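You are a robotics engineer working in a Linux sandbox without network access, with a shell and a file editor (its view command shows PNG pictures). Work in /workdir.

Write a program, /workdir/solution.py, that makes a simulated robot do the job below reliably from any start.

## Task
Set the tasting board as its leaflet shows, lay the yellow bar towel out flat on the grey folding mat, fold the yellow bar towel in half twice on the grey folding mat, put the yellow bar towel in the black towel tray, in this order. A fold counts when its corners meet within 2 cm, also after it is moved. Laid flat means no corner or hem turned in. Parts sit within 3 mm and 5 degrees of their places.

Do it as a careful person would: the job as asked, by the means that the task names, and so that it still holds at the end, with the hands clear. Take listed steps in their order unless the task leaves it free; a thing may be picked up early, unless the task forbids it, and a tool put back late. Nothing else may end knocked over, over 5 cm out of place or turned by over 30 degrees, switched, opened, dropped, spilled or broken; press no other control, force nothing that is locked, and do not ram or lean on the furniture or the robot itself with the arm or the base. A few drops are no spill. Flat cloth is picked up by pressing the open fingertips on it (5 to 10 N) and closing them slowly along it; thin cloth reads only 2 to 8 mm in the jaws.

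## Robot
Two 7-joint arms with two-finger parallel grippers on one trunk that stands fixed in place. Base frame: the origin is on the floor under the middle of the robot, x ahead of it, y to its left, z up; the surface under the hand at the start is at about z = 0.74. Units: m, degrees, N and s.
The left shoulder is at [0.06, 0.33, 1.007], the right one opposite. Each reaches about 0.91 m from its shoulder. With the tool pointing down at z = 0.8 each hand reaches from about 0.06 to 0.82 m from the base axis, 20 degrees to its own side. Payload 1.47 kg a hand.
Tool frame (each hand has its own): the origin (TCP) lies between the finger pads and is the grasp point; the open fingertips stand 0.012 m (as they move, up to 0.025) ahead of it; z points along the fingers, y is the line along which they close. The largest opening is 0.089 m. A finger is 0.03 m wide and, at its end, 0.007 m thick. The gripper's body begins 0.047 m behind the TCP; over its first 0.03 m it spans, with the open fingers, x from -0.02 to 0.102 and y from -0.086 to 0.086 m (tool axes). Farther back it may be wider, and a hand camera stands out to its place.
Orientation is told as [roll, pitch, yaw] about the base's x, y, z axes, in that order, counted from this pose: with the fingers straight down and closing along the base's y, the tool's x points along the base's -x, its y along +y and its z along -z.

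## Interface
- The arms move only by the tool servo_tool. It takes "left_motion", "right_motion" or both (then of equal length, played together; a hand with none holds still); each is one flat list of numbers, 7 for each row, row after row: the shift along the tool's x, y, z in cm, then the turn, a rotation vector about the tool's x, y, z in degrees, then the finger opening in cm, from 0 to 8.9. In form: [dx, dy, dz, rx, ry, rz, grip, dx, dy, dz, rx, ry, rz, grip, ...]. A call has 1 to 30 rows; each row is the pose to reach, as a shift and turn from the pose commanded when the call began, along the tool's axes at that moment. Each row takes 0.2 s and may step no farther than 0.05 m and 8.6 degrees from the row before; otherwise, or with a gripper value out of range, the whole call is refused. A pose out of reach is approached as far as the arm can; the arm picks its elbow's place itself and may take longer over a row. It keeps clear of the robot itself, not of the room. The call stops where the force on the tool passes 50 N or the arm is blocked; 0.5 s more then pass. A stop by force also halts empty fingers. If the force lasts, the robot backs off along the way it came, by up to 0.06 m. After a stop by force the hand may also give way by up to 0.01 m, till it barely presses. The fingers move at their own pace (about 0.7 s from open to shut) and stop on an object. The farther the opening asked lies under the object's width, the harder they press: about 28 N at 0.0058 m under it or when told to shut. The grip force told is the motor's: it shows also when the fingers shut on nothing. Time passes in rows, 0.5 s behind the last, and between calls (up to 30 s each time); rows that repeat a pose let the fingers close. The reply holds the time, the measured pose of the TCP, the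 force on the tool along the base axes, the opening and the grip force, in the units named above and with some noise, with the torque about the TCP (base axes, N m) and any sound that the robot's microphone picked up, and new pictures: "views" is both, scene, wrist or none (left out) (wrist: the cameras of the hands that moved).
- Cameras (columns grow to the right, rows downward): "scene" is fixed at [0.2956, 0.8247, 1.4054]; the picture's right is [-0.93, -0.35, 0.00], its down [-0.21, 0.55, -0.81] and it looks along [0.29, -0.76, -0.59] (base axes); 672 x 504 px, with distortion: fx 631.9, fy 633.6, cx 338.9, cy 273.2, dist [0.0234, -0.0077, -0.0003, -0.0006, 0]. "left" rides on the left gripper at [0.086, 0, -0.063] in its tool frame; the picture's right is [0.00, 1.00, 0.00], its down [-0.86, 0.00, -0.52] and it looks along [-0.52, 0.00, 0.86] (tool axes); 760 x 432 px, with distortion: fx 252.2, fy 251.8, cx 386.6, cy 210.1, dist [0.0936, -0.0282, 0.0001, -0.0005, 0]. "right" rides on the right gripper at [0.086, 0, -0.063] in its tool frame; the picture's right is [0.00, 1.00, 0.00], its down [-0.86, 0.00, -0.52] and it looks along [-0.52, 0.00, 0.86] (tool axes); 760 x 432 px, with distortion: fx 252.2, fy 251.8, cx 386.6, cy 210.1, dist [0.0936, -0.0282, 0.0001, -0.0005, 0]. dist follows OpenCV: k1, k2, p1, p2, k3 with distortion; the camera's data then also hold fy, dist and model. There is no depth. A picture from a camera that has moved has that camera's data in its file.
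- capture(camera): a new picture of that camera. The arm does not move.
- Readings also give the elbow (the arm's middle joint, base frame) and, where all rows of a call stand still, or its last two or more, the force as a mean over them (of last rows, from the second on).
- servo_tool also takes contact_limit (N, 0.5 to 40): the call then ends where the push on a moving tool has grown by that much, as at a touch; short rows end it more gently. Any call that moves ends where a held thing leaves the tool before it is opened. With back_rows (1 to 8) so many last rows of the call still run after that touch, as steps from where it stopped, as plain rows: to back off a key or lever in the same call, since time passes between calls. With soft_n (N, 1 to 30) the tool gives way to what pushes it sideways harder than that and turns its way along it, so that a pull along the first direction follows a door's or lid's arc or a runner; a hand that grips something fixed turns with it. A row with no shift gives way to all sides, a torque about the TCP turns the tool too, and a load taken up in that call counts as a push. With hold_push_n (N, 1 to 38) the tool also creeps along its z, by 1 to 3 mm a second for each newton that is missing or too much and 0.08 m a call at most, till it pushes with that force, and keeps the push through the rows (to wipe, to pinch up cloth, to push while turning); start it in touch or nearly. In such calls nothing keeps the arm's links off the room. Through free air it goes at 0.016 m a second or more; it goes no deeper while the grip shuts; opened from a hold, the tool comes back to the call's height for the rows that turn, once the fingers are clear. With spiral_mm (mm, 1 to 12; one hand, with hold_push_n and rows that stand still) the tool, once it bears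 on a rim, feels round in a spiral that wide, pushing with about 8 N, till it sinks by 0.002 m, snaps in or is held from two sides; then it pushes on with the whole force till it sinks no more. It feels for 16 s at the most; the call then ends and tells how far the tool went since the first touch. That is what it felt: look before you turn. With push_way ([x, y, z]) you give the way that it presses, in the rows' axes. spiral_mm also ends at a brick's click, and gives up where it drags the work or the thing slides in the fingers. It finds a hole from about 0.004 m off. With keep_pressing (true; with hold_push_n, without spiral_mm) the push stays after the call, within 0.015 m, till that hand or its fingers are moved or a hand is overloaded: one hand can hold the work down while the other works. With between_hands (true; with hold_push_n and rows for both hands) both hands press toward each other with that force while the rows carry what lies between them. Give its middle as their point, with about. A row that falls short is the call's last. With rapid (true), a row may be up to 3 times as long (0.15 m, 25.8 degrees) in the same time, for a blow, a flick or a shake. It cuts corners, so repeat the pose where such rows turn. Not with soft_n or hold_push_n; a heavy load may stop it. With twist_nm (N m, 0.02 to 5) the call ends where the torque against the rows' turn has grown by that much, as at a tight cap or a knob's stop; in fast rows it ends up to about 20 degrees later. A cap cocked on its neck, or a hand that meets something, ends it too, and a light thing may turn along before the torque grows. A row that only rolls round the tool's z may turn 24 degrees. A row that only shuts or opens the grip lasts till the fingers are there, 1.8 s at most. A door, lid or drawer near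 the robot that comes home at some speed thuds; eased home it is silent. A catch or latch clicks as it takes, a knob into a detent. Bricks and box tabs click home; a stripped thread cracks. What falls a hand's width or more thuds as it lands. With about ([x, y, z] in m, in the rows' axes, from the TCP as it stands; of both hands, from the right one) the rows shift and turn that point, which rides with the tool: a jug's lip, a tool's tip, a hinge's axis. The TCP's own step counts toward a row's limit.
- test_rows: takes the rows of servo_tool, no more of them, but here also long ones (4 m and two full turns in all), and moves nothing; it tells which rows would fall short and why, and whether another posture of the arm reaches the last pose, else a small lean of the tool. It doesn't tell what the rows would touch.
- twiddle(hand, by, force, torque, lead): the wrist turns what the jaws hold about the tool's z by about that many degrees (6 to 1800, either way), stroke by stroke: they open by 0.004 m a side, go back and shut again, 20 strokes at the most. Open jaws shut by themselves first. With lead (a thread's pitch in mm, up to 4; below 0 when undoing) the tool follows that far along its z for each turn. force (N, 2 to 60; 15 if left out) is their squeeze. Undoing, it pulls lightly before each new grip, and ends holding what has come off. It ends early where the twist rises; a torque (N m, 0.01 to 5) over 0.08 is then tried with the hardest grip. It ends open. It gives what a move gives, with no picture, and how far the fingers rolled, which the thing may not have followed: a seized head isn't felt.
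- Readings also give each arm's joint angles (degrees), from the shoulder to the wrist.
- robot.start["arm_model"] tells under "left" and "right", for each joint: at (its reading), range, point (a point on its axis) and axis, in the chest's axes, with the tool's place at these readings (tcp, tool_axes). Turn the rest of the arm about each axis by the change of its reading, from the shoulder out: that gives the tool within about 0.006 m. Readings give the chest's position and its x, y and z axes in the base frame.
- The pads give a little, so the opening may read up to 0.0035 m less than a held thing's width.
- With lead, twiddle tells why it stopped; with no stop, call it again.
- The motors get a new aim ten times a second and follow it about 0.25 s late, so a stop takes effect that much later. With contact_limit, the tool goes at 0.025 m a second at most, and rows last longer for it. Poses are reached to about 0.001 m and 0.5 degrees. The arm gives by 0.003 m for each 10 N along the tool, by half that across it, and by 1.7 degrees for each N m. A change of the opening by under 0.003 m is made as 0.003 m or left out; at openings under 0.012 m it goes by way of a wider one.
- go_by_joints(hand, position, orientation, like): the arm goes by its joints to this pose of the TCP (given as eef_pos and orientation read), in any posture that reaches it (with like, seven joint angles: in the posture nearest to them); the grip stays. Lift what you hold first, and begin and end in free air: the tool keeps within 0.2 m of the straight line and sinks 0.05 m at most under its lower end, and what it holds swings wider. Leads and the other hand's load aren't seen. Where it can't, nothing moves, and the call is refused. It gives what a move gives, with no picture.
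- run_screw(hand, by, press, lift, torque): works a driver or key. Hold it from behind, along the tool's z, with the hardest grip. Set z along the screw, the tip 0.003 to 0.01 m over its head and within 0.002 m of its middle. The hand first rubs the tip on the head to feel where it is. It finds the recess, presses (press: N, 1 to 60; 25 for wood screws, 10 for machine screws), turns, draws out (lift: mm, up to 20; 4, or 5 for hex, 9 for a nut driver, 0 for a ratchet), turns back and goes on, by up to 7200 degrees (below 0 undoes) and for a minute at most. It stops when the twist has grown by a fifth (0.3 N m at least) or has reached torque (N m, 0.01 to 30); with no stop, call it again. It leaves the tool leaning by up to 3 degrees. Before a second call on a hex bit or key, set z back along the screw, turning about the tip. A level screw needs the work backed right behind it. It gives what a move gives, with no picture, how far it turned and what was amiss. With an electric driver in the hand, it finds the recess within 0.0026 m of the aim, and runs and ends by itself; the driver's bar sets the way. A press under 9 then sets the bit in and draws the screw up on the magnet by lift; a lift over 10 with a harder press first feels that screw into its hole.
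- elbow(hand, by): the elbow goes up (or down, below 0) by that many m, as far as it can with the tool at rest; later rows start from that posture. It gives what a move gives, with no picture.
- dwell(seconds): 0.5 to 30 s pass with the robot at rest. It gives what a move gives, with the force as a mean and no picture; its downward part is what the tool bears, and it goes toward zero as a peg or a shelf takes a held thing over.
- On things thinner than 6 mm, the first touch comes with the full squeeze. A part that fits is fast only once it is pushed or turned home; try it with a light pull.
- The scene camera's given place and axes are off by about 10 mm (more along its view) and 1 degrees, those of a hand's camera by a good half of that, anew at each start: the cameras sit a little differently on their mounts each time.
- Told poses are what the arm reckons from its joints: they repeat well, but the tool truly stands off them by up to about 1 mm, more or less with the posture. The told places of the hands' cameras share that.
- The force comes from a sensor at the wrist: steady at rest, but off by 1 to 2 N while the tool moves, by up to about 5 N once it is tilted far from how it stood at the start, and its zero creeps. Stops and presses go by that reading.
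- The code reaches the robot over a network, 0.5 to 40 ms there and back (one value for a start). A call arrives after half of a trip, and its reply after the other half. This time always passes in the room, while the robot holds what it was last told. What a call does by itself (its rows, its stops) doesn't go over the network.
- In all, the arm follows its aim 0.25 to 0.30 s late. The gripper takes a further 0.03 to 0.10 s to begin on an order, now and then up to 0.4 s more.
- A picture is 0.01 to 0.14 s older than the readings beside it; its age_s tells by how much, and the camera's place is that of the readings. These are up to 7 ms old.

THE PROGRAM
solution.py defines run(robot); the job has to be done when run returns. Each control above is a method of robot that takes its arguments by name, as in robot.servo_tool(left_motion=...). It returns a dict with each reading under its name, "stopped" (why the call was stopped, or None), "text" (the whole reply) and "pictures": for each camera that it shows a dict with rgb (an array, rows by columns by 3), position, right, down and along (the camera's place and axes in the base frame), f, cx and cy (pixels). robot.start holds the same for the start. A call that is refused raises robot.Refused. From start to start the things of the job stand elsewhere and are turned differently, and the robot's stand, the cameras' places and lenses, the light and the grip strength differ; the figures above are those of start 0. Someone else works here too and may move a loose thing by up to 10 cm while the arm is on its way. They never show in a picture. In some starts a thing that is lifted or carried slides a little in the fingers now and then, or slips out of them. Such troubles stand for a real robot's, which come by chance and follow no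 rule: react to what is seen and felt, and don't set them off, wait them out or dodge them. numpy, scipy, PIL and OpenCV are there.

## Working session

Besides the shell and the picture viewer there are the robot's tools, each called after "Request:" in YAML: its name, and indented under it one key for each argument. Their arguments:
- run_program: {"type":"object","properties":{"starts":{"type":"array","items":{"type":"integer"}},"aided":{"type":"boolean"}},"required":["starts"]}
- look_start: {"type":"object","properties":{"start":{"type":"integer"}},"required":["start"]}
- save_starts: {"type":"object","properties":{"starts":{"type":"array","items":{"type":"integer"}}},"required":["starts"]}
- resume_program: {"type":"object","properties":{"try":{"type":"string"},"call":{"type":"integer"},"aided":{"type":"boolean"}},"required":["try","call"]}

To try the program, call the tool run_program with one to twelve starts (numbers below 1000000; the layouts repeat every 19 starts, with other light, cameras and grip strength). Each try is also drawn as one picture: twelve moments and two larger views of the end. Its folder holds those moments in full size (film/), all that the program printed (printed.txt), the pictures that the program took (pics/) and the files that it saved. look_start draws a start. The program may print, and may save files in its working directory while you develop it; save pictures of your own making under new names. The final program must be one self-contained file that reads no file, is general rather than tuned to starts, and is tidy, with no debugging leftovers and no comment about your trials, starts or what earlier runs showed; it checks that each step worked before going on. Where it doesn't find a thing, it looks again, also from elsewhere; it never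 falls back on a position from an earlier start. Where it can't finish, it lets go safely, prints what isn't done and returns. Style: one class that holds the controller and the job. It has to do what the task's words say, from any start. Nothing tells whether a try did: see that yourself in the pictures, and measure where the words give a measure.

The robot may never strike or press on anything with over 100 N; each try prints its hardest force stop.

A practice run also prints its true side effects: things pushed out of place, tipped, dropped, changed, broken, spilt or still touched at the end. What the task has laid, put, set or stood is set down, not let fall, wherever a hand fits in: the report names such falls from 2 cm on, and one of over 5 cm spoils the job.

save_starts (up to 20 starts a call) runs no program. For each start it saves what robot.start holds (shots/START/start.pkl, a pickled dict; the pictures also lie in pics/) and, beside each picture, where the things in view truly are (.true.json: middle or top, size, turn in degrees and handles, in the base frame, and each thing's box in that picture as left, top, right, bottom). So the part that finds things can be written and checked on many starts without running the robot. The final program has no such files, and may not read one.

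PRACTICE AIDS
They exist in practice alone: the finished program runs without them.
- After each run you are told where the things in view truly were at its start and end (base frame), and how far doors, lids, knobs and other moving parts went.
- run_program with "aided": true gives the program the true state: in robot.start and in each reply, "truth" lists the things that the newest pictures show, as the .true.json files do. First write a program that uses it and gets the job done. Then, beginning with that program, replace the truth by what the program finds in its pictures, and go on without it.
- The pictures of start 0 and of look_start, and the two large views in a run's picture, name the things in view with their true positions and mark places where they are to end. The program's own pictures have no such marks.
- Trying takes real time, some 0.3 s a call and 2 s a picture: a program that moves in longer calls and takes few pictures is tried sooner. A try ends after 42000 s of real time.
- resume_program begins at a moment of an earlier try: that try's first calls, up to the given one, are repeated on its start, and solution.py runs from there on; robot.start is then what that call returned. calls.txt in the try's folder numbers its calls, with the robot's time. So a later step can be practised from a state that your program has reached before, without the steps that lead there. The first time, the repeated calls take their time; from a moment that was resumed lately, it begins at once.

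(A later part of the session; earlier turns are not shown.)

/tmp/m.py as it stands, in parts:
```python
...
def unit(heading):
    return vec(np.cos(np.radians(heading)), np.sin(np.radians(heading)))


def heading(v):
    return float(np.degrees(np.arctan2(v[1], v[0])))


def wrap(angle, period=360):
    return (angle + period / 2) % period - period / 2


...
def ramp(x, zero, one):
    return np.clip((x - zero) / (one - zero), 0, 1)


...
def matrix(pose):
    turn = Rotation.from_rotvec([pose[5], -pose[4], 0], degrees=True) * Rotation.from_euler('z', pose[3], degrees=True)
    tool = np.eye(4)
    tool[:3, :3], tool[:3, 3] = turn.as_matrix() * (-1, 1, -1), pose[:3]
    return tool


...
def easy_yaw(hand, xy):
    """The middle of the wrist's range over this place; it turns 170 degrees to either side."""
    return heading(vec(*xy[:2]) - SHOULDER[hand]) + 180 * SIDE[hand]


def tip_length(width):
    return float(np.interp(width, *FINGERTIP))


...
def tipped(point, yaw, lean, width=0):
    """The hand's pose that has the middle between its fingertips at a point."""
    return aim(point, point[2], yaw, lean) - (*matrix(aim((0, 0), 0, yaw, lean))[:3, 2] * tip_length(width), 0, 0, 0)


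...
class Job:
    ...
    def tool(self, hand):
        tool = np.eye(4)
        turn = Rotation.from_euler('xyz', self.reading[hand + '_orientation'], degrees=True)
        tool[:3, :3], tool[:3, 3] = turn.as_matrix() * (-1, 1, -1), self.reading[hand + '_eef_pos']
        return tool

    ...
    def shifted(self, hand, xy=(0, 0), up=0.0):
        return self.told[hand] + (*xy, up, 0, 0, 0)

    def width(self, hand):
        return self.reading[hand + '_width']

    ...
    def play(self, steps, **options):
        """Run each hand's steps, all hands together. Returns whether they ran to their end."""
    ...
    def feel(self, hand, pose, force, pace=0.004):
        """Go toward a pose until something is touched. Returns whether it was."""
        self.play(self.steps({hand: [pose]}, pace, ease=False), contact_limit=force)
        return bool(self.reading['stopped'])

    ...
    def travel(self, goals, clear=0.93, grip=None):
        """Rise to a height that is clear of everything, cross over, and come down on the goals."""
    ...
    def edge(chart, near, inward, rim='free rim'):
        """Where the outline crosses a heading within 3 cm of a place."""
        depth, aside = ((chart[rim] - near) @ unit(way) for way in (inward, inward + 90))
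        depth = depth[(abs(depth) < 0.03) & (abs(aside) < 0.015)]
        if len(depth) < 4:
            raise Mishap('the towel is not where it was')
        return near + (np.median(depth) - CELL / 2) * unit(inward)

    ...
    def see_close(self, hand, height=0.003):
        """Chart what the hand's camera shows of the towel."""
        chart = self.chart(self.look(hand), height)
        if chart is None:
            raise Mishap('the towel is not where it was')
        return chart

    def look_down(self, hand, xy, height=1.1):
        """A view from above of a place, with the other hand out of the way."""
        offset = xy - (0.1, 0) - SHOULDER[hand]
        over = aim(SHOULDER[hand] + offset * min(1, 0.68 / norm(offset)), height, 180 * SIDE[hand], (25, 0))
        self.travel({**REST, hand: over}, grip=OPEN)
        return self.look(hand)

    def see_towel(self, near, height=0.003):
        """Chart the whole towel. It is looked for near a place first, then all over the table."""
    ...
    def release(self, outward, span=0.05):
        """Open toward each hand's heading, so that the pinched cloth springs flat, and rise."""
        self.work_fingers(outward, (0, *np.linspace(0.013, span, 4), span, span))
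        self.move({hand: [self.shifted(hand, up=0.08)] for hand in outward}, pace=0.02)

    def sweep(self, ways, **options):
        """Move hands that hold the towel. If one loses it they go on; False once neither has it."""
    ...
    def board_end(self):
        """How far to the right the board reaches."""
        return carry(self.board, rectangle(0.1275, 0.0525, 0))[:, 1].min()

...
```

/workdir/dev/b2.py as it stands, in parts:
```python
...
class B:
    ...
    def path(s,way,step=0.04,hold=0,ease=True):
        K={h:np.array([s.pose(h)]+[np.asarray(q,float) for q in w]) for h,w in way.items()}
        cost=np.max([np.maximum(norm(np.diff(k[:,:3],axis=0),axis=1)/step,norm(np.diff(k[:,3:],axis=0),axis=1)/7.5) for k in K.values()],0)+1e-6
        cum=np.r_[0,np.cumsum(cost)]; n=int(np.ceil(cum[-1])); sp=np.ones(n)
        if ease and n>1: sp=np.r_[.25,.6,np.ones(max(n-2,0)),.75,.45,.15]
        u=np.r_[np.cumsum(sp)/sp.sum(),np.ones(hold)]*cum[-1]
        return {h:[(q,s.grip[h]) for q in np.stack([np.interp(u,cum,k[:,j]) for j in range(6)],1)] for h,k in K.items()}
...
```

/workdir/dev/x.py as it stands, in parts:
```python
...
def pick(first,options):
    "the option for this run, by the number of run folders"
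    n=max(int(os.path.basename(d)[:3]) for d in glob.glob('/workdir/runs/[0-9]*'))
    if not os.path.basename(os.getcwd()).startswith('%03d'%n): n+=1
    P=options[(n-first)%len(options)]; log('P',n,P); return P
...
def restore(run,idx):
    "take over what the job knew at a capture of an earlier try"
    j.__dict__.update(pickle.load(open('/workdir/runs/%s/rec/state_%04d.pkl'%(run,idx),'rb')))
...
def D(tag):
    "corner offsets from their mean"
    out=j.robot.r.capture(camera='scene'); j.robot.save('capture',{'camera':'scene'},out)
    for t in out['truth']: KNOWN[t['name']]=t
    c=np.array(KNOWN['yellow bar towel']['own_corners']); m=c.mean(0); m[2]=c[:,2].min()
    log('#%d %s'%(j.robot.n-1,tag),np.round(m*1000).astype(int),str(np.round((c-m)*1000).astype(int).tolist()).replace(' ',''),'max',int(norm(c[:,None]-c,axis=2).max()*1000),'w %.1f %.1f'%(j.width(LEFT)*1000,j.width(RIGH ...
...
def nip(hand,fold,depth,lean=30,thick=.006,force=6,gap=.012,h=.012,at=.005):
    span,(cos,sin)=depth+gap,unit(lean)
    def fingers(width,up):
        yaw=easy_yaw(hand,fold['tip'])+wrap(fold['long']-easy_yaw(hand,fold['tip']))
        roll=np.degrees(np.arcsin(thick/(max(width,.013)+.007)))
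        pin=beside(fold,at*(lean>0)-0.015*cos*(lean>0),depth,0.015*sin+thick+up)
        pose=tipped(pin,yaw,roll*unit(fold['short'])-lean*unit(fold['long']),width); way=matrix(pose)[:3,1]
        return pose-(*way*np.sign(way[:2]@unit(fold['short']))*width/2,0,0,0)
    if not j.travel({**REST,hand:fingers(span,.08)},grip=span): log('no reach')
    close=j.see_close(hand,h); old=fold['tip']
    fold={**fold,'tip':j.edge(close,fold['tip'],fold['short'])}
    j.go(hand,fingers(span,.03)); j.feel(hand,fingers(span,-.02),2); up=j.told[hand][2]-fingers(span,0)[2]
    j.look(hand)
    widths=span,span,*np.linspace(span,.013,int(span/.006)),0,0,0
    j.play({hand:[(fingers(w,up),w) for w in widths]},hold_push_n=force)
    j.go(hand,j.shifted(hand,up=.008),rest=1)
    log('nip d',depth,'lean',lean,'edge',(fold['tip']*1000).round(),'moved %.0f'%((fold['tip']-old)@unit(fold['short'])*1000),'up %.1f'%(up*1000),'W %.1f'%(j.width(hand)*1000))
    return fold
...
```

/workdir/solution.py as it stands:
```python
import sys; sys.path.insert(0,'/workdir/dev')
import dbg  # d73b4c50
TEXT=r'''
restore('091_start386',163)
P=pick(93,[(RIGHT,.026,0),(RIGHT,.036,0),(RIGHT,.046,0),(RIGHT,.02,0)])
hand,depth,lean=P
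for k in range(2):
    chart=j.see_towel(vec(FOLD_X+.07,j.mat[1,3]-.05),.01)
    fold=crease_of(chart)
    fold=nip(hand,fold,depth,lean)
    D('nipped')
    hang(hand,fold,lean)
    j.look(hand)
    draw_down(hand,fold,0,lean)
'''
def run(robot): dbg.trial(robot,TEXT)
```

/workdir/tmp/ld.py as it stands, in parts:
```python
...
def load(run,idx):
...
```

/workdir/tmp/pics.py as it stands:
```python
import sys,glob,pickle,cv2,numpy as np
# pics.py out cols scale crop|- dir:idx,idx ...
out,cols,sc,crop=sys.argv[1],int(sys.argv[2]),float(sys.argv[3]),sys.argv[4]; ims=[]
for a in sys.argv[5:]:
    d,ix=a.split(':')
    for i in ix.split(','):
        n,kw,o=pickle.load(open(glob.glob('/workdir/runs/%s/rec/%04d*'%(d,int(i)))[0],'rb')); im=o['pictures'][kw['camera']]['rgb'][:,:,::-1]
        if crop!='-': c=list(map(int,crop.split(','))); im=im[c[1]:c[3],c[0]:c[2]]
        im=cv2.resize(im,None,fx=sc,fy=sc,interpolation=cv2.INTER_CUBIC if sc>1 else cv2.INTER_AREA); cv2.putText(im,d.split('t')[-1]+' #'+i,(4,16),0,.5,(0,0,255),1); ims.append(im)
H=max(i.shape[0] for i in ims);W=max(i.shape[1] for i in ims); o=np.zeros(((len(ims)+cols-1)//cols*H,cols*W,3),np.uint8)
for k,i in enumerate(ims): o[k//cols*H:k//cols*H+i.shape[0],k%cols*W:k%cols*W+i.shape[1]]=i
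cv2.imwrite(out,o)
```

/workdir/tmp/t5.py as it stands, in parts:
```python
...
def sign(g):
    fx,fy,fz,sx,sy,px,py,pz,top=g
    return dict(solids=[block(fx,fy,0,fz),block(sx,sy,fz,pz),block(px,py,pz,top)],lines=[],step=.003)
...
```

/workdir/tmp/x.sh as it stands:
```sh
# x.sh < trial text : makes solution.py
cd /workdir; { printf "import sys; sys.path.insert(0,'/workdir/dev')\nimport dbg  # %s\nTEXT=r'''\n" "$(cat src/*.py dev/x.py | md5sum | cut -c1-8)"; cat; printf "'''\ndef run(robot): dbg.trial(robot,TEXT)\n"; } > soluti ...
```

Request:
resume_program:
  try: "091_start386"
  call: 163
  aided: true

```text
start 386: the program ran to its end; ended at 426 s after 38 calls; force stops 0; side effects: none; picture: runs/094_start386/film.png
truly, at the start (base frame, m): tasting board middle [0.515, 0.138, 0.752], turned -86.0 degrees; orange tasting cup middle [0.405, 0.16, 0.766], turned 90.0 degrees; orange name sign middle [0.317, 0.201, 0.78], turned 88.0 degrees; green tasting cup middle [0.399, 0.271, 0.766], turned 36.0 degrees; green name sign middle [0.315, 0.119, 0.78], turned -28.0 degrees; purple tasting cup middle [0.337, 0.366, 0.766], turned 32.0 degrees; purple name sign middle [0.382, 0.072, 0.78], turned 135.0 degrees; cocoa shaker middle [0.328, 0.055, 0.769], turned 174.0 degrees; yellow bar towel middle [0.711, -0.095, 0.744], its own corners [[0.67, 0.093, 0.741], [0.736, -0.049, 0.743], [0.727, -0.177, 0.743], [0.666, 0.026, 0.742]], 44% lying open; grey folding mat top [0.47, -0.2, 0.74], turned 90.0 degrees; black towel tray inside top [0.72, 0.255, 0.744], turned 90.0 degrees; black towel tray middle [0.72, 0.255, 0.752], turned -90.0 degrees
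truly, at the end (base frame, m): tasting board middle [0.515, 0.138, 0.752], turned -86.0 degrees; orange tasting cup middle [0.405, 0.16, 0.766], turned 90.0 degrees; orange name sign middle [0.317, 0.201, 0.78], turned 88.0 degrees; green tasting cup middle [0.399, 0.271, 0.766], turned 36.0 degrees; green name sign middle [0.315, 0.119, 0.78], turned -28.0 degrees; purple tasting cup middle [0.337, 0.366, 0.766], turned 32.0 degrees; purple name sign middle [0.382, 0.072, 0.78], turned 135.0 degrees; cocoa shaker middle [0.328, 0.055, 0.769], turned 174.0 degrees; yellow bar towel middle [0.438, -0.276, 0.75], its own corners [[0.506, -0.176, 0.742], [0.502, -0.183, 0.741], [0.491, -0.17, 0.742], [0.478, -0.193, 0.741]], 24% lying open; grey folding mat top [0.47, -0.2, 0.74], turned 90.0 degrees; black towel tray inside top [0.72, 0.255, 0.744], turned 90.0 degrees; orange t-shirt middle [0.46, -0.605, 0.749], its own corners (two of the hem, then the upper outer ends) [[0.488, -0.589, 0.748], [0.566, -0.511, 0.755], [0.54, -0.829, 0.741], [0.561, -0.538, 0.748]], the middle of its top edge [0.584, -0.574, 0.742], 46% lying open
```

Request:
resume_program:
  try: "091_start386"
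  call: 163
  aided: true

```text
start 386: the program ran to its end; ended at 426 s after 38 calls; force stops 0; side effects: none; picture: runs/095_start386/film.png
truly, at the start (base frame, m): tasting board middle [0.515, 0.138, 0.752], turned -86.0 degrees; orange tasting cup middle [0.405, 0.16, 0.766], turned 90.0 degrees; orange name sign middle [0.317, 0.201, 0.78], turned 88.0 degrees; green tasting cup middle [0.399, 0.271, 0.766], turned 36.0 degrees; green name sign middle [0.315, 0.119, 0.78], turned -28.0 degrees; purple tasting cup middle [0.337, 0.366, 0.766], turned 32.0 degrees; purple name sign middle [0.382, 0.072, 0.78], turned 135.0 degrees; cocoa shaker middle [0.328, 0.055, 0.769], turned 174.0 degrees; yellow bar towel middle [0.711, -0.095, 0.744], its own corners [[0.67, 0.093, 0.741], [0.736, -0.049, 0.743], [0.727, -0.177, 0.743], [0.666, 0.026, 0.742]], 44% lying open; grey folding mat top [0.47, -0.2, 0.74], turned 90.0 degrees; black towel tray inside top [0.72, 0.255, 0.744], turned 90.0 degrees; black towel tray middle [0.72, 0.255, 0.752], turned -90.0 degrees
truly, at the end (base frame, m): tasting board middle [0.515, 0.138, 0.752], turned -86.0 degrees; orange tasting cup middle [0.405, 0.16, 0.766], turned 90.0 degrees; orange name sign middle [0.317, 0.201, 0.78], turned 88.0 degrees; green tasting cup middle [0.399, 0.271, 0.766], turned 36.0 degrees; green name sign middle [0.315, 0.119, 0.78], turned -28.0 degrees; purple tasting cup middle [0.337, 0.366, 0.766], turned 32.0 degrees; purple name sign middle [0.382, 0.072, 0.78], turned 135.0 degrees; cocoa shaker middle [0.328, 0.055, 0.769], turned 174.0 degrees; yellow bar towel middle [0.436, -0.255, 0.746], its own corners [[0.515, -0.16, 0.741], [0.498,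 -0.179, 0.741], [0.485, -0.152, 0.743], [0.476, -0.162, 0.741]], 27% lying open; grey folding mat top [0.47, -0.2, 0.74], turned 90.0 degrees; black towel tray inside top [0.72, 0.255, 0.744], turned 90.0 degrees; orange t-shirt middle [0.46, -0.605, 0.749], its own corners (two of the hem, then the upper outer ends) [[0.488, -0.589, 0.748], [0.566, -0.511, 0.755], [0.54, -0.829, 0.741], [0.561, -0.538, 0.748]], the middle of its top edge [0.584, -0.574, 0.742], 46% lying open
```

Request:
resume_program:
  try: "091_start386"
  call: 163
  aided: true

```text
start 386: the program ran to its end; ended at 425 s after 38 calls; force stops 0; side effects: none; picture: runs/096_start386/film.png
truly, at the start (base frame, m): tasting board middle [0.515, 0.138, 0.752], turned -86.0 degrees; orange tasting cup middle [0.405, 0.16, 0.766], turned 90.0 degrees; orange name sign middle [0.317, 0.201, 0.78], turned 88.0 degrees; green tasting cup middle [0.399, 0.271, 0.766], turned 36.0 degrees; green name sign middle [0.315, 0.119, 0.78], turned -28.0 degrees; purple tasting cup middle [0.337, 0.366, 0.766], turned 32.0 degrees; purple name sign middle [0.382, 0.072, 0.78], turned 135.0 degrees; cocoa shaker middle [0.328, 0.055, 0.769], turned 174.0 degrees; yellow bar towel middle [0.711, -0.095, 0.744], its own corners [[0.67, 0.093, 0.741], [0.736, -0.049, 0.743], [0.727, -0.177, 0.743], [0.666, 0.026, 0.742]], 44% lying open; grey folding mat top [0.47, -0.2, 0.74], turned 90.0 degrees; black towel tray inside top [0.72, 0.255, 0.744], turned 90.0 degrees; black towel tray middle [0.72, 0.255, 0.752], turned -90.0 degrees
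truly, at the end (base frame, m): tasting board middle [0.515, 0.138, 0.752], turned -86.0 degrees; orange tasting cup middle [0.405, 0.16, 0.766], turned 90.0 degrees; orange name sign middle [0.317, 0.201, 0.78], turned 88.0 degrees; green tasting cup middle [0.399, 0.271, 0.766], turned 36.0 degrees; green name sign middle [0.315, 0.119, 0.78], turned -28.0 degrees; purple tasting cup middle [0.337, 0.366, 0.766], turned 32.0 degrees; purple name sign middle [0.382, 0.072, 0.78], turned 135.0 degrees; cocoa shaker middle [0.328, 0.055, 0.769], turned 174.0 degrees; yellow bar towel middle [0.426, -0.212, 0.745], its own corners [[0.498, -0.116, 0.741], [0.48, -0.134, 0.741], [0.458, -0.102, 0.746], [0.463, -0.107, 0.745]], 28% lying open; grey folding mat top [0.47, -0.2, 0.74], turned 90.0 degrees; black towel tray inside top [0.72, 0.255, 0.744], turned 90.0 degrees; orange t-shirt middle [0.46, -0.605, 0.749], its own corners (two of the hem, then the upper outer ends) [[0.488, -0.589, 0.748], [0.566, -0.511, 0.755], [0.54, -0.829, 0.741], [0.561, -0.538, 0.748]], the middle of its top edge [0.584, -0.574, 0.742], 46% lying open
```

```bash
cd /workdir; for r in 093 094 095 096; do grep -v look runs/${r}_start386/log.txt | grep -v " down "; done
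```

```text
P 93 ('right', 0.026, 0)
nip d 0.026 lean 0 edge [ 444. -315.] moved -3 up -0.9 W 6.7
#10 nipped [ 493 -109  741] [[3,2,4],[2,1,0],[-5,-2,2],[-1,-1,0]] max 9 w 38.1 6.7
#12 hang [ 486 -138  782] [[22,8,28],[18,-6,29],[-21,0,0],[-18,-3,8]] max 51 w 38.1 6.7
#19 laid [ 483 -117  741] [[26,0,0],[14,-18,0],[-24,18,1],[-18,-1,0]] max 53 w 38.1 30.3
nip d 0.026 lean 0 edge [ 443. -315.] moved -5 up -0.6 W 4.8
#29 nipped [ 487 -113  741] [[28,-3,0],[14,-18,0],[-24,20,2],[-19,1,0]] max 56 w 38.1 4.8
#31 hang [ 486 -142  781] [[22,2,34],[6,-10,36],[-17,8,0],[-10,1,16]] max 52 w 38.1 4.4
#38 laid [ 484 -120  741] [[25,-4,0],[9,-19,0],[-22,21,1],[-11,1,0]] max 53 w 38.1 30.0
P 94 ('right', 0.036, 0)
nip d 0.036 lean 0 edge [ 444. -315.] moved -3 up -0.9 W 4.8
#10 nipped [ 497 -112  741] [[5,-1,5],[2,1,1],[-5,-1,2],[-2,1,0]] max 10 w 48.1 4.8
#12 hang [ 494 -135  798] [[16,10,25],[2,-4,21],[-11,-3,0],[-7,-3,3]] max 38 w 48.1 4.4
#19 laid [ 494 -140  741] [[13,4,8],[0,-9,0],[-11,14,1],[-3,-8,0]] max 26 w 48.1 30.0
nip d 0.036 lean 0 edge [ 443. -325.] moved 4 up -0.8 W 5.9
#29 nipped [ 495 -139  741] [[14,3,6],[0,-11,0],[-10,15,2],[-2,-7,0]] max 27 w 48.5 5.9
#31 hang [ 495 -151  814] [[11,12,22],[2,-5,19],[-4,-1,0],[-11,-5,16]] max 29 w 48.5 4.8
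#38 laid [ 494 -180  741] [[12,5,1],[8,-3,0],[-3,10,1],[-16,-13,0]] max 32 w 48.5 30.3
P 95 ('right', 0.046, 0)
nip d 0.046 lean 0 edge [ 444. -315.] moved -3 up -0.6 W 4.4
#10 nipped [ 500 -104  741] [[4,1,4],[2,1,0],[-5,-2,2],[-1,0,0]] max 9 w 58.1 4.4
#12 hang [ 498 -149  802] [[17,11,27],[5,-8,25],[-17,-2,0],[-7,-1,3]] max 45 w 58.1 4.4
#19 laid [ 497 -147  741] [[20,11,0],[7,-14,0],[-21,17,0],[-4,-13,1]] max 41 w 58.1 30.0
nip d 0.046 lean 0 edge [ 440. -333.] moved -3 up -0.6 W 4.4
#29 nipped [ 497 -140  741] [[21,7,0],[6,-12,0],[-23,18,0],[-5,-11,1]] max 45 w 58.1 4.4
#31 hang [ 492 -162  808] [[26,8,27],[6,-4,29],[-12,-3,4],[-21,-2,0]] max 54 w 58.1 4.4
#38 laid [ 493 -163  741] [[22,3,0],[5,-16,0],[-8,11,2],[-17,1,0]] max 39 w 58.1 30.0
P 96 ('right', 0.02, 0)
nip d 0.02 lean 0 edge [ 444. -315.] moved -3 up -0.9 W 4.8
#10 nipped [ 497 -112  741] [[4,1,5],[2,0,1],[-6,-1,2],[-2,1,0]] max 10 w 31.4 4.8
#12 hang [ 482 -141  780] [[17,11,26],[7,-7,23],[-13,0,0],[-12,-3,4]] max 41 w 31.4 4.4
#19 laid [ 486 -111  741] [[16,-4,2],[9,-3,0],[-14,6,4],[-10,0,3]] max 31 w 31.4 30.0
nip d 0.02 lean 0 edge [ 443. -312.] moved -3 up -1.0 W 6.3
#29 nipped [ 485 -106  741] [[16,-5,1],[9,-4,0],[-14,6,5],[-10,2,4]] max 32 w 31.8 6.3
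#31 hang [ 479 -140  782] [[19,9,30],[8,-7,28],[-16,0,0],[-12,-1,5]] max 46 w 31.8 6.3
#38 laid [ 475 -115  741] [[23,-1,0],[5,-19,0],[-17,13,5],[-12,8,4]] max 42 w 31.8 30.0
```

```bash
cd /workdir && ls shots | head -50 | tr '\n' ' '; ls shots/$(ls shots | head -1) shots/$(ls shots | head -1)/pics; python - <<'E'
import glob,json,os
seen={}
for d in sorted(glob.glob('shots/*')):
    s=int(os.path.basename(d)); L=seen.setdefault(s%19,{})
    for f in glob.glob(d+'/pics/*.true.json')+glob.glob(d+'/*.true.json'):
        t=json.load(open(f)); t=t if isinstance(t,list) else t.get('things',t)
        for x in t: L.setdefault(x['name'],x)
names=set(n for L in seen.values() for n in L); print(names)
for k in sorted(seen):
    L=seen[k]; m=L['grey folding mat']; mp=m.get('top') or m.get('middle'); b=L['tasting board']
    print(k,mp[:2],'board',[round(b['middle'][i]-mp[i],3) for i in (0,1)],b.get('turned',b.get('turn')),[(n[:14],[round((x.get('middle') or x.get('top'))[i]-mp[i],2) for i in (0,1)]) for n,x in L.items() if not any(w in n for w in ('cup','sign','shaker','mat','board','tray'))])
E
```

```text
0 1 10 11 12 13 14 15 16 17 18 2 3 4 5 6 7 8 9 shots/0:
pics
start.pkl

shots/0/pics:
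000_left.json
000_left.png
000_left.true.json
000_right.json
000_right.png
000_right.true.json
000_scene.json
000_scene.png
000_scene.true.json
{'green tasting cup', 'tasting board', 'grey folding mat', 'valve stand', 'short post', 'orange name sign', 'black towel tray inside', 'purple tasting cup', 'cocoa shaker', 'orange tasting cup', 'purple name sign', 'black towel tray', 'valve rod', 'green name sign', 'yellow bar towel'}Traceback (most recent call last):
  File "<stdin>", line 11, in <module>
KeyError: 'middle'
```

```bash
cd /workdir && python - <<'E'
import glob,json,os,cv2,numpy as np
seen={}
for d in sorted(glob.glob('shots/*')):
    s=int(os.path.basename(d)); L=seen.setdefault(s%19,{})
    for f in glob.glob(d+'/pics/*.true.json'):
        t=json.load(open(f)); t=t if isinstance(t,list) else t.get('things',t)
        for x in t: L.setdefault(x['name'],x)
print(seen[0]['tasting board'].keys())
P=lambda x:[v for k,v in x.items() if isinstance(v,list) and len(v)==3 and ('mid' in k or 'top' in k or 'cent' in k or 'pos' in k)][0]
for k in sorted(seen):
    L=seen[k]; mp=P(L['grey folding mat']); b=L['tasting board']
    print(k,mp[:2],'board',[round(P(b)[i]-mp[i],3) for i in (0,1)],[v for kk,v in b.items() if 'turn' in kk or 'yaw' in kk],[(n[:14],[round(P(x)[i]-mp[i],2) for i in (0,1)]) for n,x in L.items() if not any(w in n for w in ('cup','sign','shaker','mat','board','tray'))])
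ims=[cv2.resize(cv2.imread('shots/%d/pics/000_scene.png'%k),None,fx=.5,fy=.5,interpolation=cv2.INTER_AREA) for k in (1,4,5,8,9,10,13,15)]
cv2.imwrite('tmp/a.png',np.vstack([np.hstack(ims[:4]),np.hstack(ims[4:])]))
E
```

```text
dict_keys(['name', 'centre', 'size', 'yaw', 'tilt', 'foot_top_z', 'box'])
0 [0.47, -0.25] board [0.05, 0.415] [-94.0] [('yellow bar tow', [0.24, 0.08])]
1 [0.42, -0.2] board [0.066, 0.326] [-95.0] [('yellow bar tow', [0.26, 0.1]), ('valve rod', [0.18, 0.9])]
2 [0.42, -0.2] board [0.068, 0.346] [-96.0] [('yellow bar tow', [0.23, 0.06])]
3 [0.42, -0.2] board [0.051, 0.435] [-89.0] [('yellow bar tow', [0.25, 0.08])]
4 [0.47, -0.2] board [0.075, 0.454] [-91.0] [('yellow bar tow', [0.27, 0.09])]
5 [0.37, -0.15] board [0.051, 0.295] [-84.0] [('yellow bar tow', [0.26, 0.08])]
6 [0.47, -0.2] board [0.045, 0.338] [-86.0] [('yellow bar tow', [0.24, 0.11])]
7 [0.37, -0.15] board [0.051, 0.429] [-91.0] [('yellow bar tow', [0.23, 0.08]), ('valve rod', [0.18, 0.9]), ('short post', [0.1, 0.93]), ('valve stand', [0.18, 0.9])]
8 [0.42, -0.2] board [0.045, 0.31] [91.0] [('yellow bar tow', [0.29, 0.1])]
9 [0.47, -0.1] board [0.048, 0.348] [-92.0] [('yellow bar tow', [0.23, 0.07])]
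10 [0.42, -0.1] board [0.066, 0.393] [-89.0] [('yellow bar tow', [0.26, 0.09])]
11 [0.42, -0.2] board [0.051, 0.388] [88.0] [('yellow bar tow', [0.29, 0.1])]
12 [0.37, -0.15] board [0.047, 0.447] [-92.0] [('yellow bar tow', [0.24, 0.09])]
13 [0.42, -0.15] board [0.056, 0.373] [-80.0] [('yellow bar tow', [0.25, 0.04])]
14 [0.42, -0.2] board [0.069, 0.362] [-85.0] [('yellow bar tow', [0.26, 0.11])]
15 [0.37, -0.15] board [0.057, 0.264] [83.0] [('yellow bar tow', [0.29, 0.1])]
16 [0.42, -0.2] board [0.069, 0.473] [92.0] [('yellow bar tow', [0.25, 0.07])]
17 [0.42, -0.2] board [0.074, 0.401] [-89.0] [('yellow bar tow', [0.26, 0.11])]
18 [0.42, -0.1] board [0.06, 0.427] [-89.0] [('yellow bar tow', [0.26, 0.07])]
```

View /workdir/tmp/a.png

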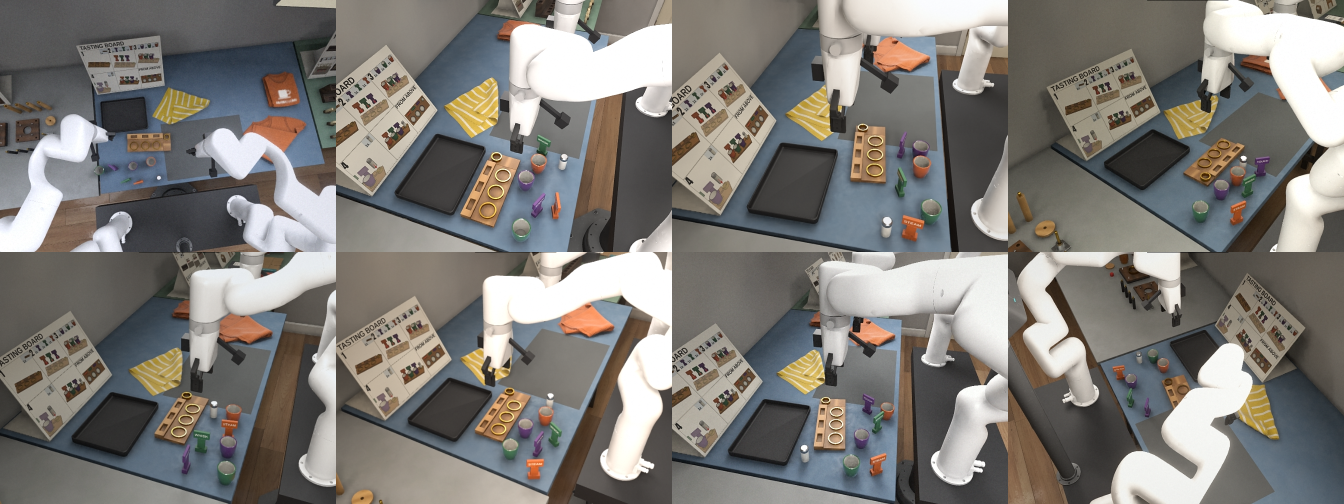

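```bash
cd /workdir && cat >> dev/x.py <<'E'

def crease_at(chart,ahead):
    "the crease's middle; ahead is roughly the heading from hems to crease"
    (cx,cy),size,turn=cv2.minAreaRect(chart['rim'].astype(np.float32))
    turn+=90*(size[1]>size[0]); way=ahead+wrap(turn-ahead,180)
    return {'tip':vec(cx,cy)+max(size)/2*unit(way),'way':way}
def nip2(hand,fold,yaw,lean,depth=.024,thick=.006,force=6,gap=.012,h=.012):
    "lean: fingers lean that far toward the camera's side"
    span,(cos,sin)=depth+gap,unit(lean)
    side=unit(yaw+180)
    def fingers(width,up):
        back=-unit(fold['way'])
        roll=np.degrees(np.arcsin(thick/(max(width,.013)+.007)))
        pin=vec(*fold['tip']+depth*back+side*.008*(lean>0),TABLE+.015*sin+thick+up)
        pose=tipped(pin,yaw,roll*back+lean*side,width); way=matrix(pose)[:3,1]
        return pose-(*way*np.sign(way[:2]@back)*width/2,0,0,0)
    if not j.travel({**REST,hand:fingers(span,.08)},grip=span): log('no reach')
    close=j.see_close(hand,h); old=fold['tip']
    fold={**fold,'tip':j.edge(close,fold['tip'],fold['way']+180)}
    j.go(hand,fingers(span,.03)); j.feel(hand,fingers(span,-.02),2); up=j.told[hand][2]-fingers(span,0)[2]
    widths=span,span,*np.linspace(span,.013,int(span/.006)),0,0,0
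    j.play({hand:[(fingers(w,up),w) for w in widths]},hold_push_n=force)
    j.go(hand,j.shifted(hand,up=.006),rest=1)
    log('nip d',depth,'lean',lean,'edge',(fold['tip']*1000).round(),round(fold['way']),'moved %.0f'%((fold['tip']-old)@unit(fold['way'])*1000),'up %.1f'%(up*1000),'W %.1f'%(j.width(hand)*1000))
    return fold['way']
def tow(hand,way,knots,pace=.012,trail=.135):
    "knots: x, y, rise of the fingertips"
    start=j.told[hand].copy(); tool=matrix(start); tip=tool[:3,3]+tool[:3,2]*tip_length(0)
    knots=np.array([(*tip[:2],0),*knots]); marks=np.r_[0,np.cumsum(norm(np.diff(knots[:,:2],axis=0),axis=1))]
    pts=np.stack([np.interp(np.arange(0,marks[-1]+.005,.005),marks,k) for k in knots.T],1)
    pts=ndimage.gaussian_filter1d(np.r_[2*pts[0]-pts[20:0:-1],pts,2*pts[-1]-pts[-2:-22:-1]],4,axis=0)[20:-20]
    tail=tip[:2]-trail*unit(way); turn=0; poses=[]
    for x,y,up in pts[1:]:
        turn+=wrap(heading((x,y)-tail)-way-turn); tail=(x,y)-trail*unit(way+turn)
        poses.append(tipped(vec(x,y,tip[2]+up),start[3]+turn,norm(start[4:])*unit(heading(start[4:])+turn)))
    j.sweep({hand:poses},pace=pace,rest=2)
    return way+turn
def unnip(hand,way):
    down=j.told[hand].copy(); y=matrix(down)[:3,1]; y*=np.sign(y[:2]@unit(way))
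    j.play({hand:[(down+(*y*w/2,0,0,0),w) for w in (0,.013,.022,.03,.036,.036)]})
    j.go(hand,j.shifted(hand,up=.08),pace=.015)
E
sh tmp/x.sh <<'E'
restore('091_start386',163)
chart=j.see_towel(vec(FOLD_X+.07,j.mat[1,3]-.05),.01)
fold=crease_at(chart,-90); log(fold)
tx,ty=j.tray[:2,3]
way=nip2(RIGHT,fold,fold['way']-180,0)
D('nipped')
way=tow(RIGHT,way,[(.52,-.32,0),(.6,-.3,0)]); D('towed %d'%way)
way=tow(RIGHT,way,[(.68,-.25,0),(tx+.01,-.18,0),(tx+.01,-.08,0)]); D('towed %d'%way)
unnip(RIGHT,way); D('free')
chart=j.see_towel(vec(.68,-.15),.01)
fold=crease_at(chart,way); log(fold)
way=nip2(LEFT,fold,fold['way']+90,30)
D('nipped')
way=tow(LEFT,way,[(tx+.01,0,0),(tx,ty-.19,0),(tx,ty-.15,.033),(tx,ty-.1,.033),(tx,ty-.05,.008)]); D('towed %d'%way)
way=tow(LEFT,way,[(tx,ty+.085,-.002)]); D('towed %d'%way)
unnip(LEFT,way); D('free')
j.look_down(LEFT,j.tray[:2,3],1.0)
E
```

```text
(no output)
```

Request:
resume_program:
  try: "091_start386"
  call: 163
  aided: true

```text
start 386: the program ran to its end; ended at 424 s after 39 calls; force stops 0; side effects: none; picture: runs/097_start386/film.png
truly, at the start (base frame, m): tasting board middle [0.515, 0.138, 0.752], turned -86.0 degrees; orange tasting cup middle [0.405, 0.16, 0.766], turned 90.0 degrees; orange name sign middle [0.317, 0.201, 0.78], turned 88.0 degrees; green tasting cup middle [0.399, 0.271, 0.766], turned 36.0 degrees; green name sign middle [0.315, 0.119, 0.78], turned -28.0 degrees; purple tasting cup middle [0.337, 0.366, 0.766], turned 32.0 degrees; purple name sign middle [0.382, 0.072, 0.78], turned 135.0 degrees; cocoa shaker middle [0.328, 0.055, 0.769], turned 174.0 degrees; yellow bar towel middle [0.711, -0.095, 0.744], its own corners [[0.67, 0.093, 0.741], [0.736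, -0.049, 0.743], [0.727, -0.177, 0.743], [0.666, 0.026, 0.742]], 44% lying open; grey folding mat top [0.47, -0.2, 0.74], turned 90.0 degrees; black towel tray inside top [0.72, 0.255, 0.744], turned 90.0 degrees; black towel tray middle [0.72, 0.255, 0.752], turned -90.0 degrees
truly, at the end (base frame, m): tasting board middle [0.515, 0.138, 0.752], turned -86.0 degrees; orange tasting cup middle [0.405, 0.16, 0.766], turned 90.0 degrees; orange name sign middle [0.317, 0.201, 0.78], turned 88.0 degrees; green tasting cup middle [0.399, 0.271, 0.766], turned 36.0 degrees; green name sign middle [0.315, 0.119, 0.78], turned -28.0 degrees; purple tasting cup middle [0.337, 0.366, 0.766], turned 32.0 degrees; purple name sign middle [0.382, 0.072, 0.78], turned 135.0 degrees; cocoa shaker middle [0.328, 0.055, 0.769], turned 174.0 degrees; yellow bar towel middle [0.614, -0.249, 0.745], its own corners [[0.498, -0.226, 0.745], [0.5, -0.227, 0.741], [0.507, -0.232, 0.743], [0.504, -0.229, 0.741]], 27% lying open; grey folding mat top [0.47, -0.2, 0.74], turned 90.0 degrees; black towel tray inside top [0.72, 0.255, 0.744], turned 90.0 degrees; black towel tray middle [0.72, 0.255, 0.752], turned -90.0 degrees; orange t-shirt middle [0.46, -0.605, 0.749], its own corners (two of the hem, then the upper outer ends) [[0.488, -0.589, 0.748], [0.566, -0.511, 0.755], [0.54, -0.829, 0.741], [0.561, -0.538, 0.748]], the middle of its top edge [0.584, -0.574, 0.742], 46% lying open; leaflet middle [0.984, 0.2, 0.873], turned -90.0 degrees
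```

```bash
cd /workdir; cat runs/097_start386/log.txt | cut -c1-200
```

```text
#2 look right [[497,-110,745],[496,-112,741],[490,-117,743],[494,-116,741]] top 767 open 0.27 d 4 4 7 8 10 4
{'tip': array([ 0.444, -0.32 ]), 'way': -85.96229076385498}
#4 look right [[497,-110,745],[496,-112,741],[490,-117,743],[494,-116,741]] top 767 open 0.27 d 4 4 7 8 10 4
nip d 0.024 lean 0 edge [ 444. -321.] -86 moved 1 up 6.4 W 2.2
#9 nipped [ 479 -114  741] [[3,4,4],[2,2,0],[-4,-4,2],[0,-2,0]] max 10 w 35.9 2.2
#11 towed -29 [ 456 -178  741] [[-1,5,4],[0,2,0],[1,-5,2],[1,-1,0]] max 10 w 35.9 2.2
#12 !! ['right hand out of reach, approached as far as the arm can: row 12 (row 12: the arm is stretched; short by 0.008 m and 2.0 degrees)']
#13 !! ['right hand out of reach, approached as far as the arm can: row 2 (row 2: the arm is stretched; short by 0.009 m and 2.0 degrees)']
#14 !! ['right hand out of reach, approached as far as the arm can: row 2 (row 2: the arm is stretched; short by 0.009 m and 2.0 degrees)']
#15 towed 54 [ 504 -227  741] [[-4,3,4],[-2,1,0],[4,-4,2],[1,-1,0]] max 10 w 35.9 1.9
#17 !! ['right hand out of reach, approached as far as the arm can: row 4 (row 4: the arm is stretched; short by 0.007 m and 0.0 degrees)']
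#18 free [ 502 -228  741] [[-4,3,4],[-2,2,0],[5,-4,2],[2,-1,0]] max 11 w 35.9 35.5
#20 look right [[498,-226,745],[500,-227,741],[507,-232,743],[504,-229,741]] top 767 open 0.27 d 4 4 7 8 11 4
{'tip': array([ 0.713, -0.205]), 'way': 24.145540237426758}
#21 !! ['left hand out of reach, approached as far as the arm can: row 21 (row 21: the arm is stretched; short by 0.037 m and 4.0 degrees)']
#22 !! ['left hand out of reach, approached as far as the arm can: row 3 (row 3: the arm is stretched; short by 0.008 m and 4.0 degrees)']
#23 !! ['left hand out of reach, approached as far as the arm can: row 1 (row 1: the arm is stretched; short by 0.005 m and 1.0 degrees)']
no reach
#24 look left [[498,-226,745],[500,-227,741],[507,-232,743],[504,-229,741]] top 767 open 0.27 d 4 4 7 8 11 4
#25 !! ['left hand out of reach, approached as far as the arm can: row 3 (row 3: the arm is stretched; short by 0.025 m and 2.0 degrees)']
#27 !! ['left hand out of reach, approached as far as the arm can: row 1 (row 1: the arm is stretched; short by 0.039 m and 5.0 degrees)']
nip d 0.024 lean 30 edge [ 709. -207.] 24 moved -4 up 90.0 W 0.0
#29 nipped [ 502 -228  741] [[-4,3,4],[-2,2,0],[5,-4,2],[2,-1,0]] max 11 w 0.0 35.5
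#32 towed 84 [ 502 -228  741] [[-4,3,4],[-2,2,0],[5,-4,2],[2,-1,0]] max 11 w 0.0 35.5
#34 towed 88 [ 502 -228  741] [[-4,3,4],[-2,2,0],[5,-4,2],[2,-1,0]] max 11 w 0.0 35.5
#37 free [ 502 -228  741] [[-4,3,4],[-2,2,0],[5,-4,2],[2,-1,0]] max 11 w 35.9 35.5
#39 look left [[498,-226,745],[500,-227,741],[507,-232,743],[504,-229,741]] top 767 open 0.27 d 4 4 7 8 11 4
```

```bash
cd /workdir && python tmp/pics.py tmp/a.png 2 .62 100,0,660,432 097_start386:4,20 && python tmp/pics.py tmp/b.png 4 1 200,100,560,400 097_start386:9,11,15,18; python -c "
import cv2,numpy as np
a,b=cv2.imread('tmp/a.png'),cv2.imread('tmp/b.png'); o=np.zeros((a.shape[0]+b.shape[0],b.shape[1],3),np.uint8); o[:a.shape[0],:a.shape[1]]=a; o[a.shape[0]:]=b; cv2.imwrite('tmp/a.png',o)"; python - <<'E'
import pickle,glob
for i in (7,8,10,12,14):
    n,kw,o=pickle.load(open(glob.glob('/workdir/runs/097_start386/rec/%04d*'%i)[0],'rb')); print(i,o['right_eef_pos'],o['right_orientation'],o['right_width'])
E
```

```text
7 [0.4434, -0.3027, 0.7693] [0.1, -17.4, 94.3] 0.0041
8 [0.4426, -0.3027, 0.7735] [0.2, -17.4, 94.2] 0.0022
10 [0.6059, -0.3041, 0.7736] [0.1, -17.6, 150.1] 0.0022
12 [0.6996, -0.2306, 0.7743] [0.2, -17.1, -173.8] 0.0019
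14 [0.6994, -0.2276, 0.7742] [0.2, -17.3, -172.7] 0.0019
```

View /workdir/tmp/a.png

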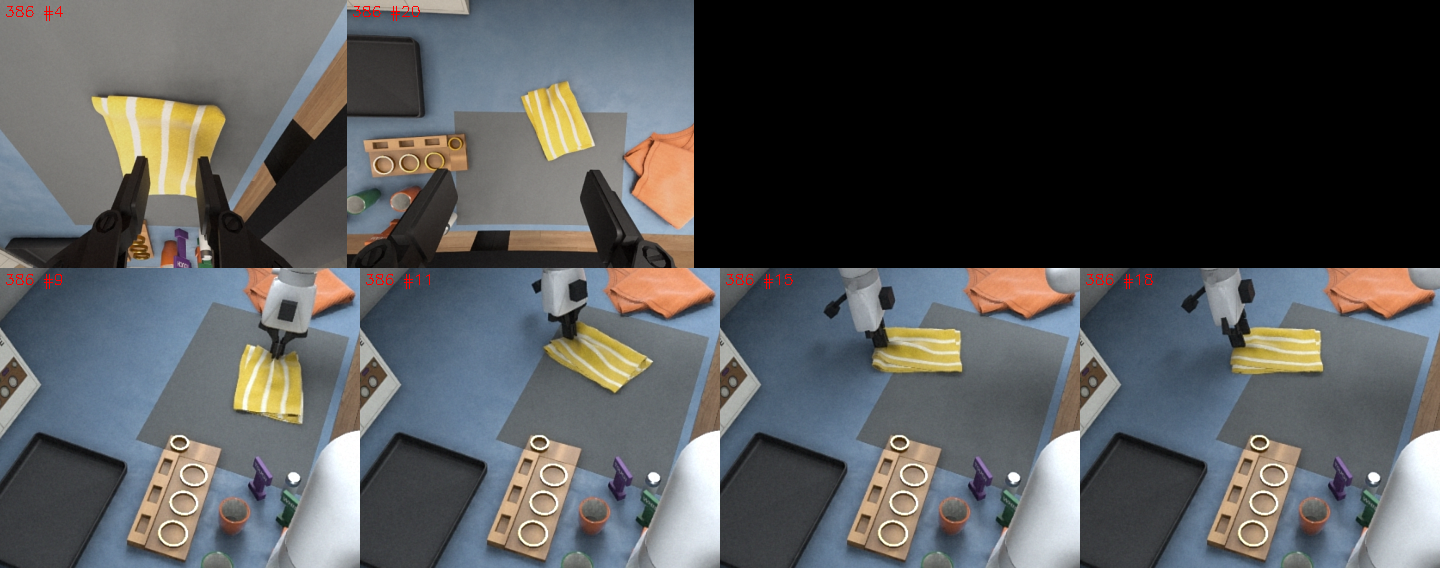

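```bash
cd /workdir && cat > tmp/trail.py <<'E'
import numpy as np
from numpy.linalg import norm
from scipy import ndimage
unit=lambda h:np.array([np.cos(np.radians(h)),np.sin(np.radians(h))])
heading=lambda v:np.degrees(np.arctan2(v[1],v[0]))
def sim(knots,way,l):
    knots=np.array(knots,float); marks=np.r_[0,np.cumsum(norm(np.diff(knots,axis=0),axis=1))]
    pts=np.stack([np.interp(np.arange(0,marks[-1]+.004,.004),marks,k) for k in knots.T],1)
    tail=pts[0]-l*unit(way); out=[]
    for p in pts:
        way=heading(p-tail); tail=p-l*unit(way); out.append((*p,way))
    return np.array(out)
if __name__=='__main__':
    for l in (.1,.11,.12,.135):
        print(l,sim([(.443,-.297),(.52,-.32),(.6,-.3)],-86,l)[-1,2],sim([(.443,-.297),(.52,-.32),(.6,-.3),(.68,-.25),(.693,-.227)],-86,l)[-1,2],'seen -21, 20')
    lay={0:(.47,-.25,.05,.415),1:(.42,-.2,.066,.326),4:(.47,-.2,.075,.454),5:(.37,-.15,.051,.339),6:(.47,-.2,.045,.338),8:(.42,-.2,.045,.354),9:(.47,-.1,.048,.348),10:(.42,-.1,.066,.393),15:(.37,-.15,.057,.308),17:(.42,-.2,.074,.401),14:(.42,-.2,.069,.362)}
    for k,(mx,my,bx,by) in lay.items():
        be=my+by-.1275; bf=mx+bx+.0525+.01; tx,ty=mx+.25,my+.455
        hem=min(be-.14,my+.08); g=(.43,hem-.185)
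        for name,kn in (('a',[g,(g[0]+.12,g[1]),(tx+.01,g[1]+.12),(tx+.02,be),(tx,ty-.13),(tx,ty+.08)]),('b',[g,(g[0]+.12,g[1]+.02),(tx+.02,g[1]+.16),(tx+.03,be+.04),(tx,ty-.1),(tx,ty+.08)])):
            P=sim(kn,-90,.115); gap=1
            for x,y,w in P:
                pts=np.array([(x,y)+a*unit(w)+b*unit(w+90) for a in np.linspace(-.185,.02,10) for b in (-.07,.07)])
                gap=min(gap,np.maximum(pts[:,0]-bf,be-pts[:,1]).min())
            print(k,name,'crease %.2f gap %.3f far %.3f end way %.0f'%(g[1],gap,norm(P[:,:2]-(.06,.33),axis=1).max(),P[-1,2]),end=' | ')
        print()
E
python tmp/trail.py
```

```text
0.1 -17.733162429288537 21.579086657751112 seen -21, 20
0.11 -21.476203791600394 17.645707061211994 seen -21, 20
0.12 -24.94563362208245 13.749149946806547 seen -21, 20
0.135 -29.6550152719884 8.053034611040992 seen -21, 20
0 a crease -0.35 gap 0.067 far 0.876 end way 90 | 0 b crease -0.35 gap 0.066 far 0.859 end way 91 | 
1 a crease -0.33 gap 0.051 far 0.820 end way 90 | 1 b crease -0.33 gap 0.050 far 0.803 end way 91 | 
4 a crease -0.30 gap 0.042 far 0.845 end way 90 | 4 b crease -0.30 gap 0.040 far 0.829 end way 92 | 
5 a crease -0.26 gap 0.064 far 0.770 end way 90 | 5 b crease -0.26 gap 0.065 far 0.754 end way 91 | 
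6 a crease -0.31 gap 0.069 far 0.851 end way 90 | 6 b crease -0.31 gap 0.071 far 0.834 end way 91 | 
8 a crease -0.30 gap 0.070 far 0.806 end way 90 | 8 b crease -0.30 gap 0.071 far 0.789 end way 91 | 
9 a crease -0.21 gap 0.066 far 0.788 end way 90 | 9 b crease -0.21 gap 0.068 far 0.776 end way 91 | 
10 a crease -0.21 gap 0.051 far 0.746 end way 90 | 10 b crease -0.21 gap 0.050 far 0.733 end way 91 | 
15 a crease -0.29 gap 0.059 far 0.794 end way 90 | 15 b crease -0.29 gap 0.059 far 0.777 end way 91 | 
17 a crease -0.30 gap 0.043 far 0.806 end way 90 | 17 b crease -0.30 gap 0.042 far 0.789 end way 91 | 
14 a crease -0.30 gap 0.048 far 0.806 end way 90 | 14 b crease -0.30 gap 0.047 far 0.789 end way 91 | 
```

```bash
cd /workdir && cat >> dev/x.py <<'E'
def needed(hand,xy):
    "the lean that gives the reach for a place"
    out=vec(*xy[:2])-SHOULDER[hand]
    return unit(heading(out))*np.interp(norm(out),(.66,.705,.785,.83,.865),(0,4,20,32,44))
def pleat(hand,fold,depth=.02,span=.045,force=8,h=.012):
    yaw=easy_yaw(hand,fold['tip'])+wrap(fold['way']+180-easy_yaw(hand,fold['tip']))
    lean=norm(needed(hand,fold['tip']))*1.2
    def fingers(width,up):
        return tipped(vec(*fold['tip']-(depth-.015*unit(lean)[0]*ramp(lean,0,10))*unit(fold['way']),TABLE+.015*unit(lean)[1]+up),yaw,lean*unit(fold['way']),width)
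    if not j.travel({**REST,hand:fingers(span,.08)},grip=span): log('no reach')
    close=j.see_close(hand,h); old=fold['tip']
    fold={**fold,'tip':j.edge(close,fold['tip'],fold['way']+180)}
    j.go(hand,fingers(span,.04)); j.feel(hand,fingers(span,-.02),2); up=j.told[hand][2]-fingers(span,0)[2]
    widths=span,span,*np.linspace(span,.013,int(span/.006)),0,0,0
    j.play({hand:[(fingers(w,up),w) for w in widths]},hold_push_n=force)
    j.go(hand,j.shifted(hand,up=.006),rest=1)
    log('pleat d',depth,'lean',lean,'edge',(fold['tip']*1000).round(),round(fold['way']),'moved %.0f'%((fold['tip']-old)@unit(fold['way'])*1000),'up %.1f'%(up*1000),'W %.1f'%(j.width(hand)*1000))
    return fold['way']
def tow2(hand,way,knots,pace=.012,trail=.107,keep=0):
    "knots: x, y, height of the fingertips over the table"
    start=j.told[hand].copy(); tool=matrix(start); tip=tool[:3,3]+tool[:3,2]*tip_length(0)
    knots=np.array([(*tip[:2],tip[2]-TABLE),*knots]); marks=np.r_[0,np.cumsum(norm(np.diff(knots[:,:2],axis=0),axis=1))]
    pts=np.stack([np.interp(np.linspace(0,marks[-1],int(marks[-1]/.005)),marks,k) for k in knots.T],1)
    tail=tip[:2]-trail*unit(way); turn=0; poses=[]
    for i,(x,y,up) in enumerate(pts[1:]):
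        turn+=wrap(heading((x,y)-tail)-way-turn); tail=(x,y)-trail*unit(way+turn)
        lean=start[4:]+ramp(i,0,10)*(needed(hand,(x,y))-start[4:])
        poses.append(tipped(vec(x,y,TABLE+up),start[3]+turn,lean))
    j.sweep({hand:poses},pace=pace,rest=2)
    return way+turn
E
sh tmp/x.sh <<'E'
restore('091_start386',163)
P=pick(98,['pleat','nips'])
chart=j.see_towel(vec(FOLD_X+.07,j.mat[1,3]-.05),.01)
fold=crease_at(chart,-90); log(fold)
tx,ty=j.tray[:2,3]; be=j.board_end(); g=fold['tip']-.02*unit(fold['way'])
if P=='pleat':
    way=pleat(LEFT,fold); D('nipped')
    way=tow2(LEFT,way,[(g[0]+.1,g[1]+.02,.02),(tx-.03,g[1]+.14,.02),(tx+.02,be,.02)]); D('towed %d'%way)
else:
    way=nip2(RIGHT,fold,fold['way']-90,0); D('nipped')
    way=tow2(RIGHT,way,[(g[0]+.1,g[1]+.02,.015),(g[0]+.17,g[1]+.09,.015),(g[0]+.2,g[1]+.17,.012)]); D('towed %d'%way)
    unnip(RIGHT,way); D('free')
    chart=j.see_towel(g+(.15,.1),.01)
    fold=crease_at(chart,way); log(fold)
    way=nip2(LEFT,fold,fold['way']+90,30); D('nipped')
    way=tow2(LEFT,way,[(tx+.02,be,.02)]); D('towed %d'%way)
way=tow2(LEFT,way,[(tx+.005,ty-.2,.02),(tx,ty-.165,.05),(tx,ty-.11,.05),(tx,ty-.06,.022)]); D('towed %d'%way)
way=tow2(LEFT,way,[(tx,ty+.02,.018)]); D('towed %d'%way)
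way=tow2(LEFT,way,[(tx,ty+.085,.014)]); D('towed %d'%way)
if P=='pleat': j.release({LEFT:None},.04)
else: unnip(LEFT,way)
D('free')
j.look_down(LEFT,j.tray[:2,3],1.0)
E
```

```text
(no output)
```

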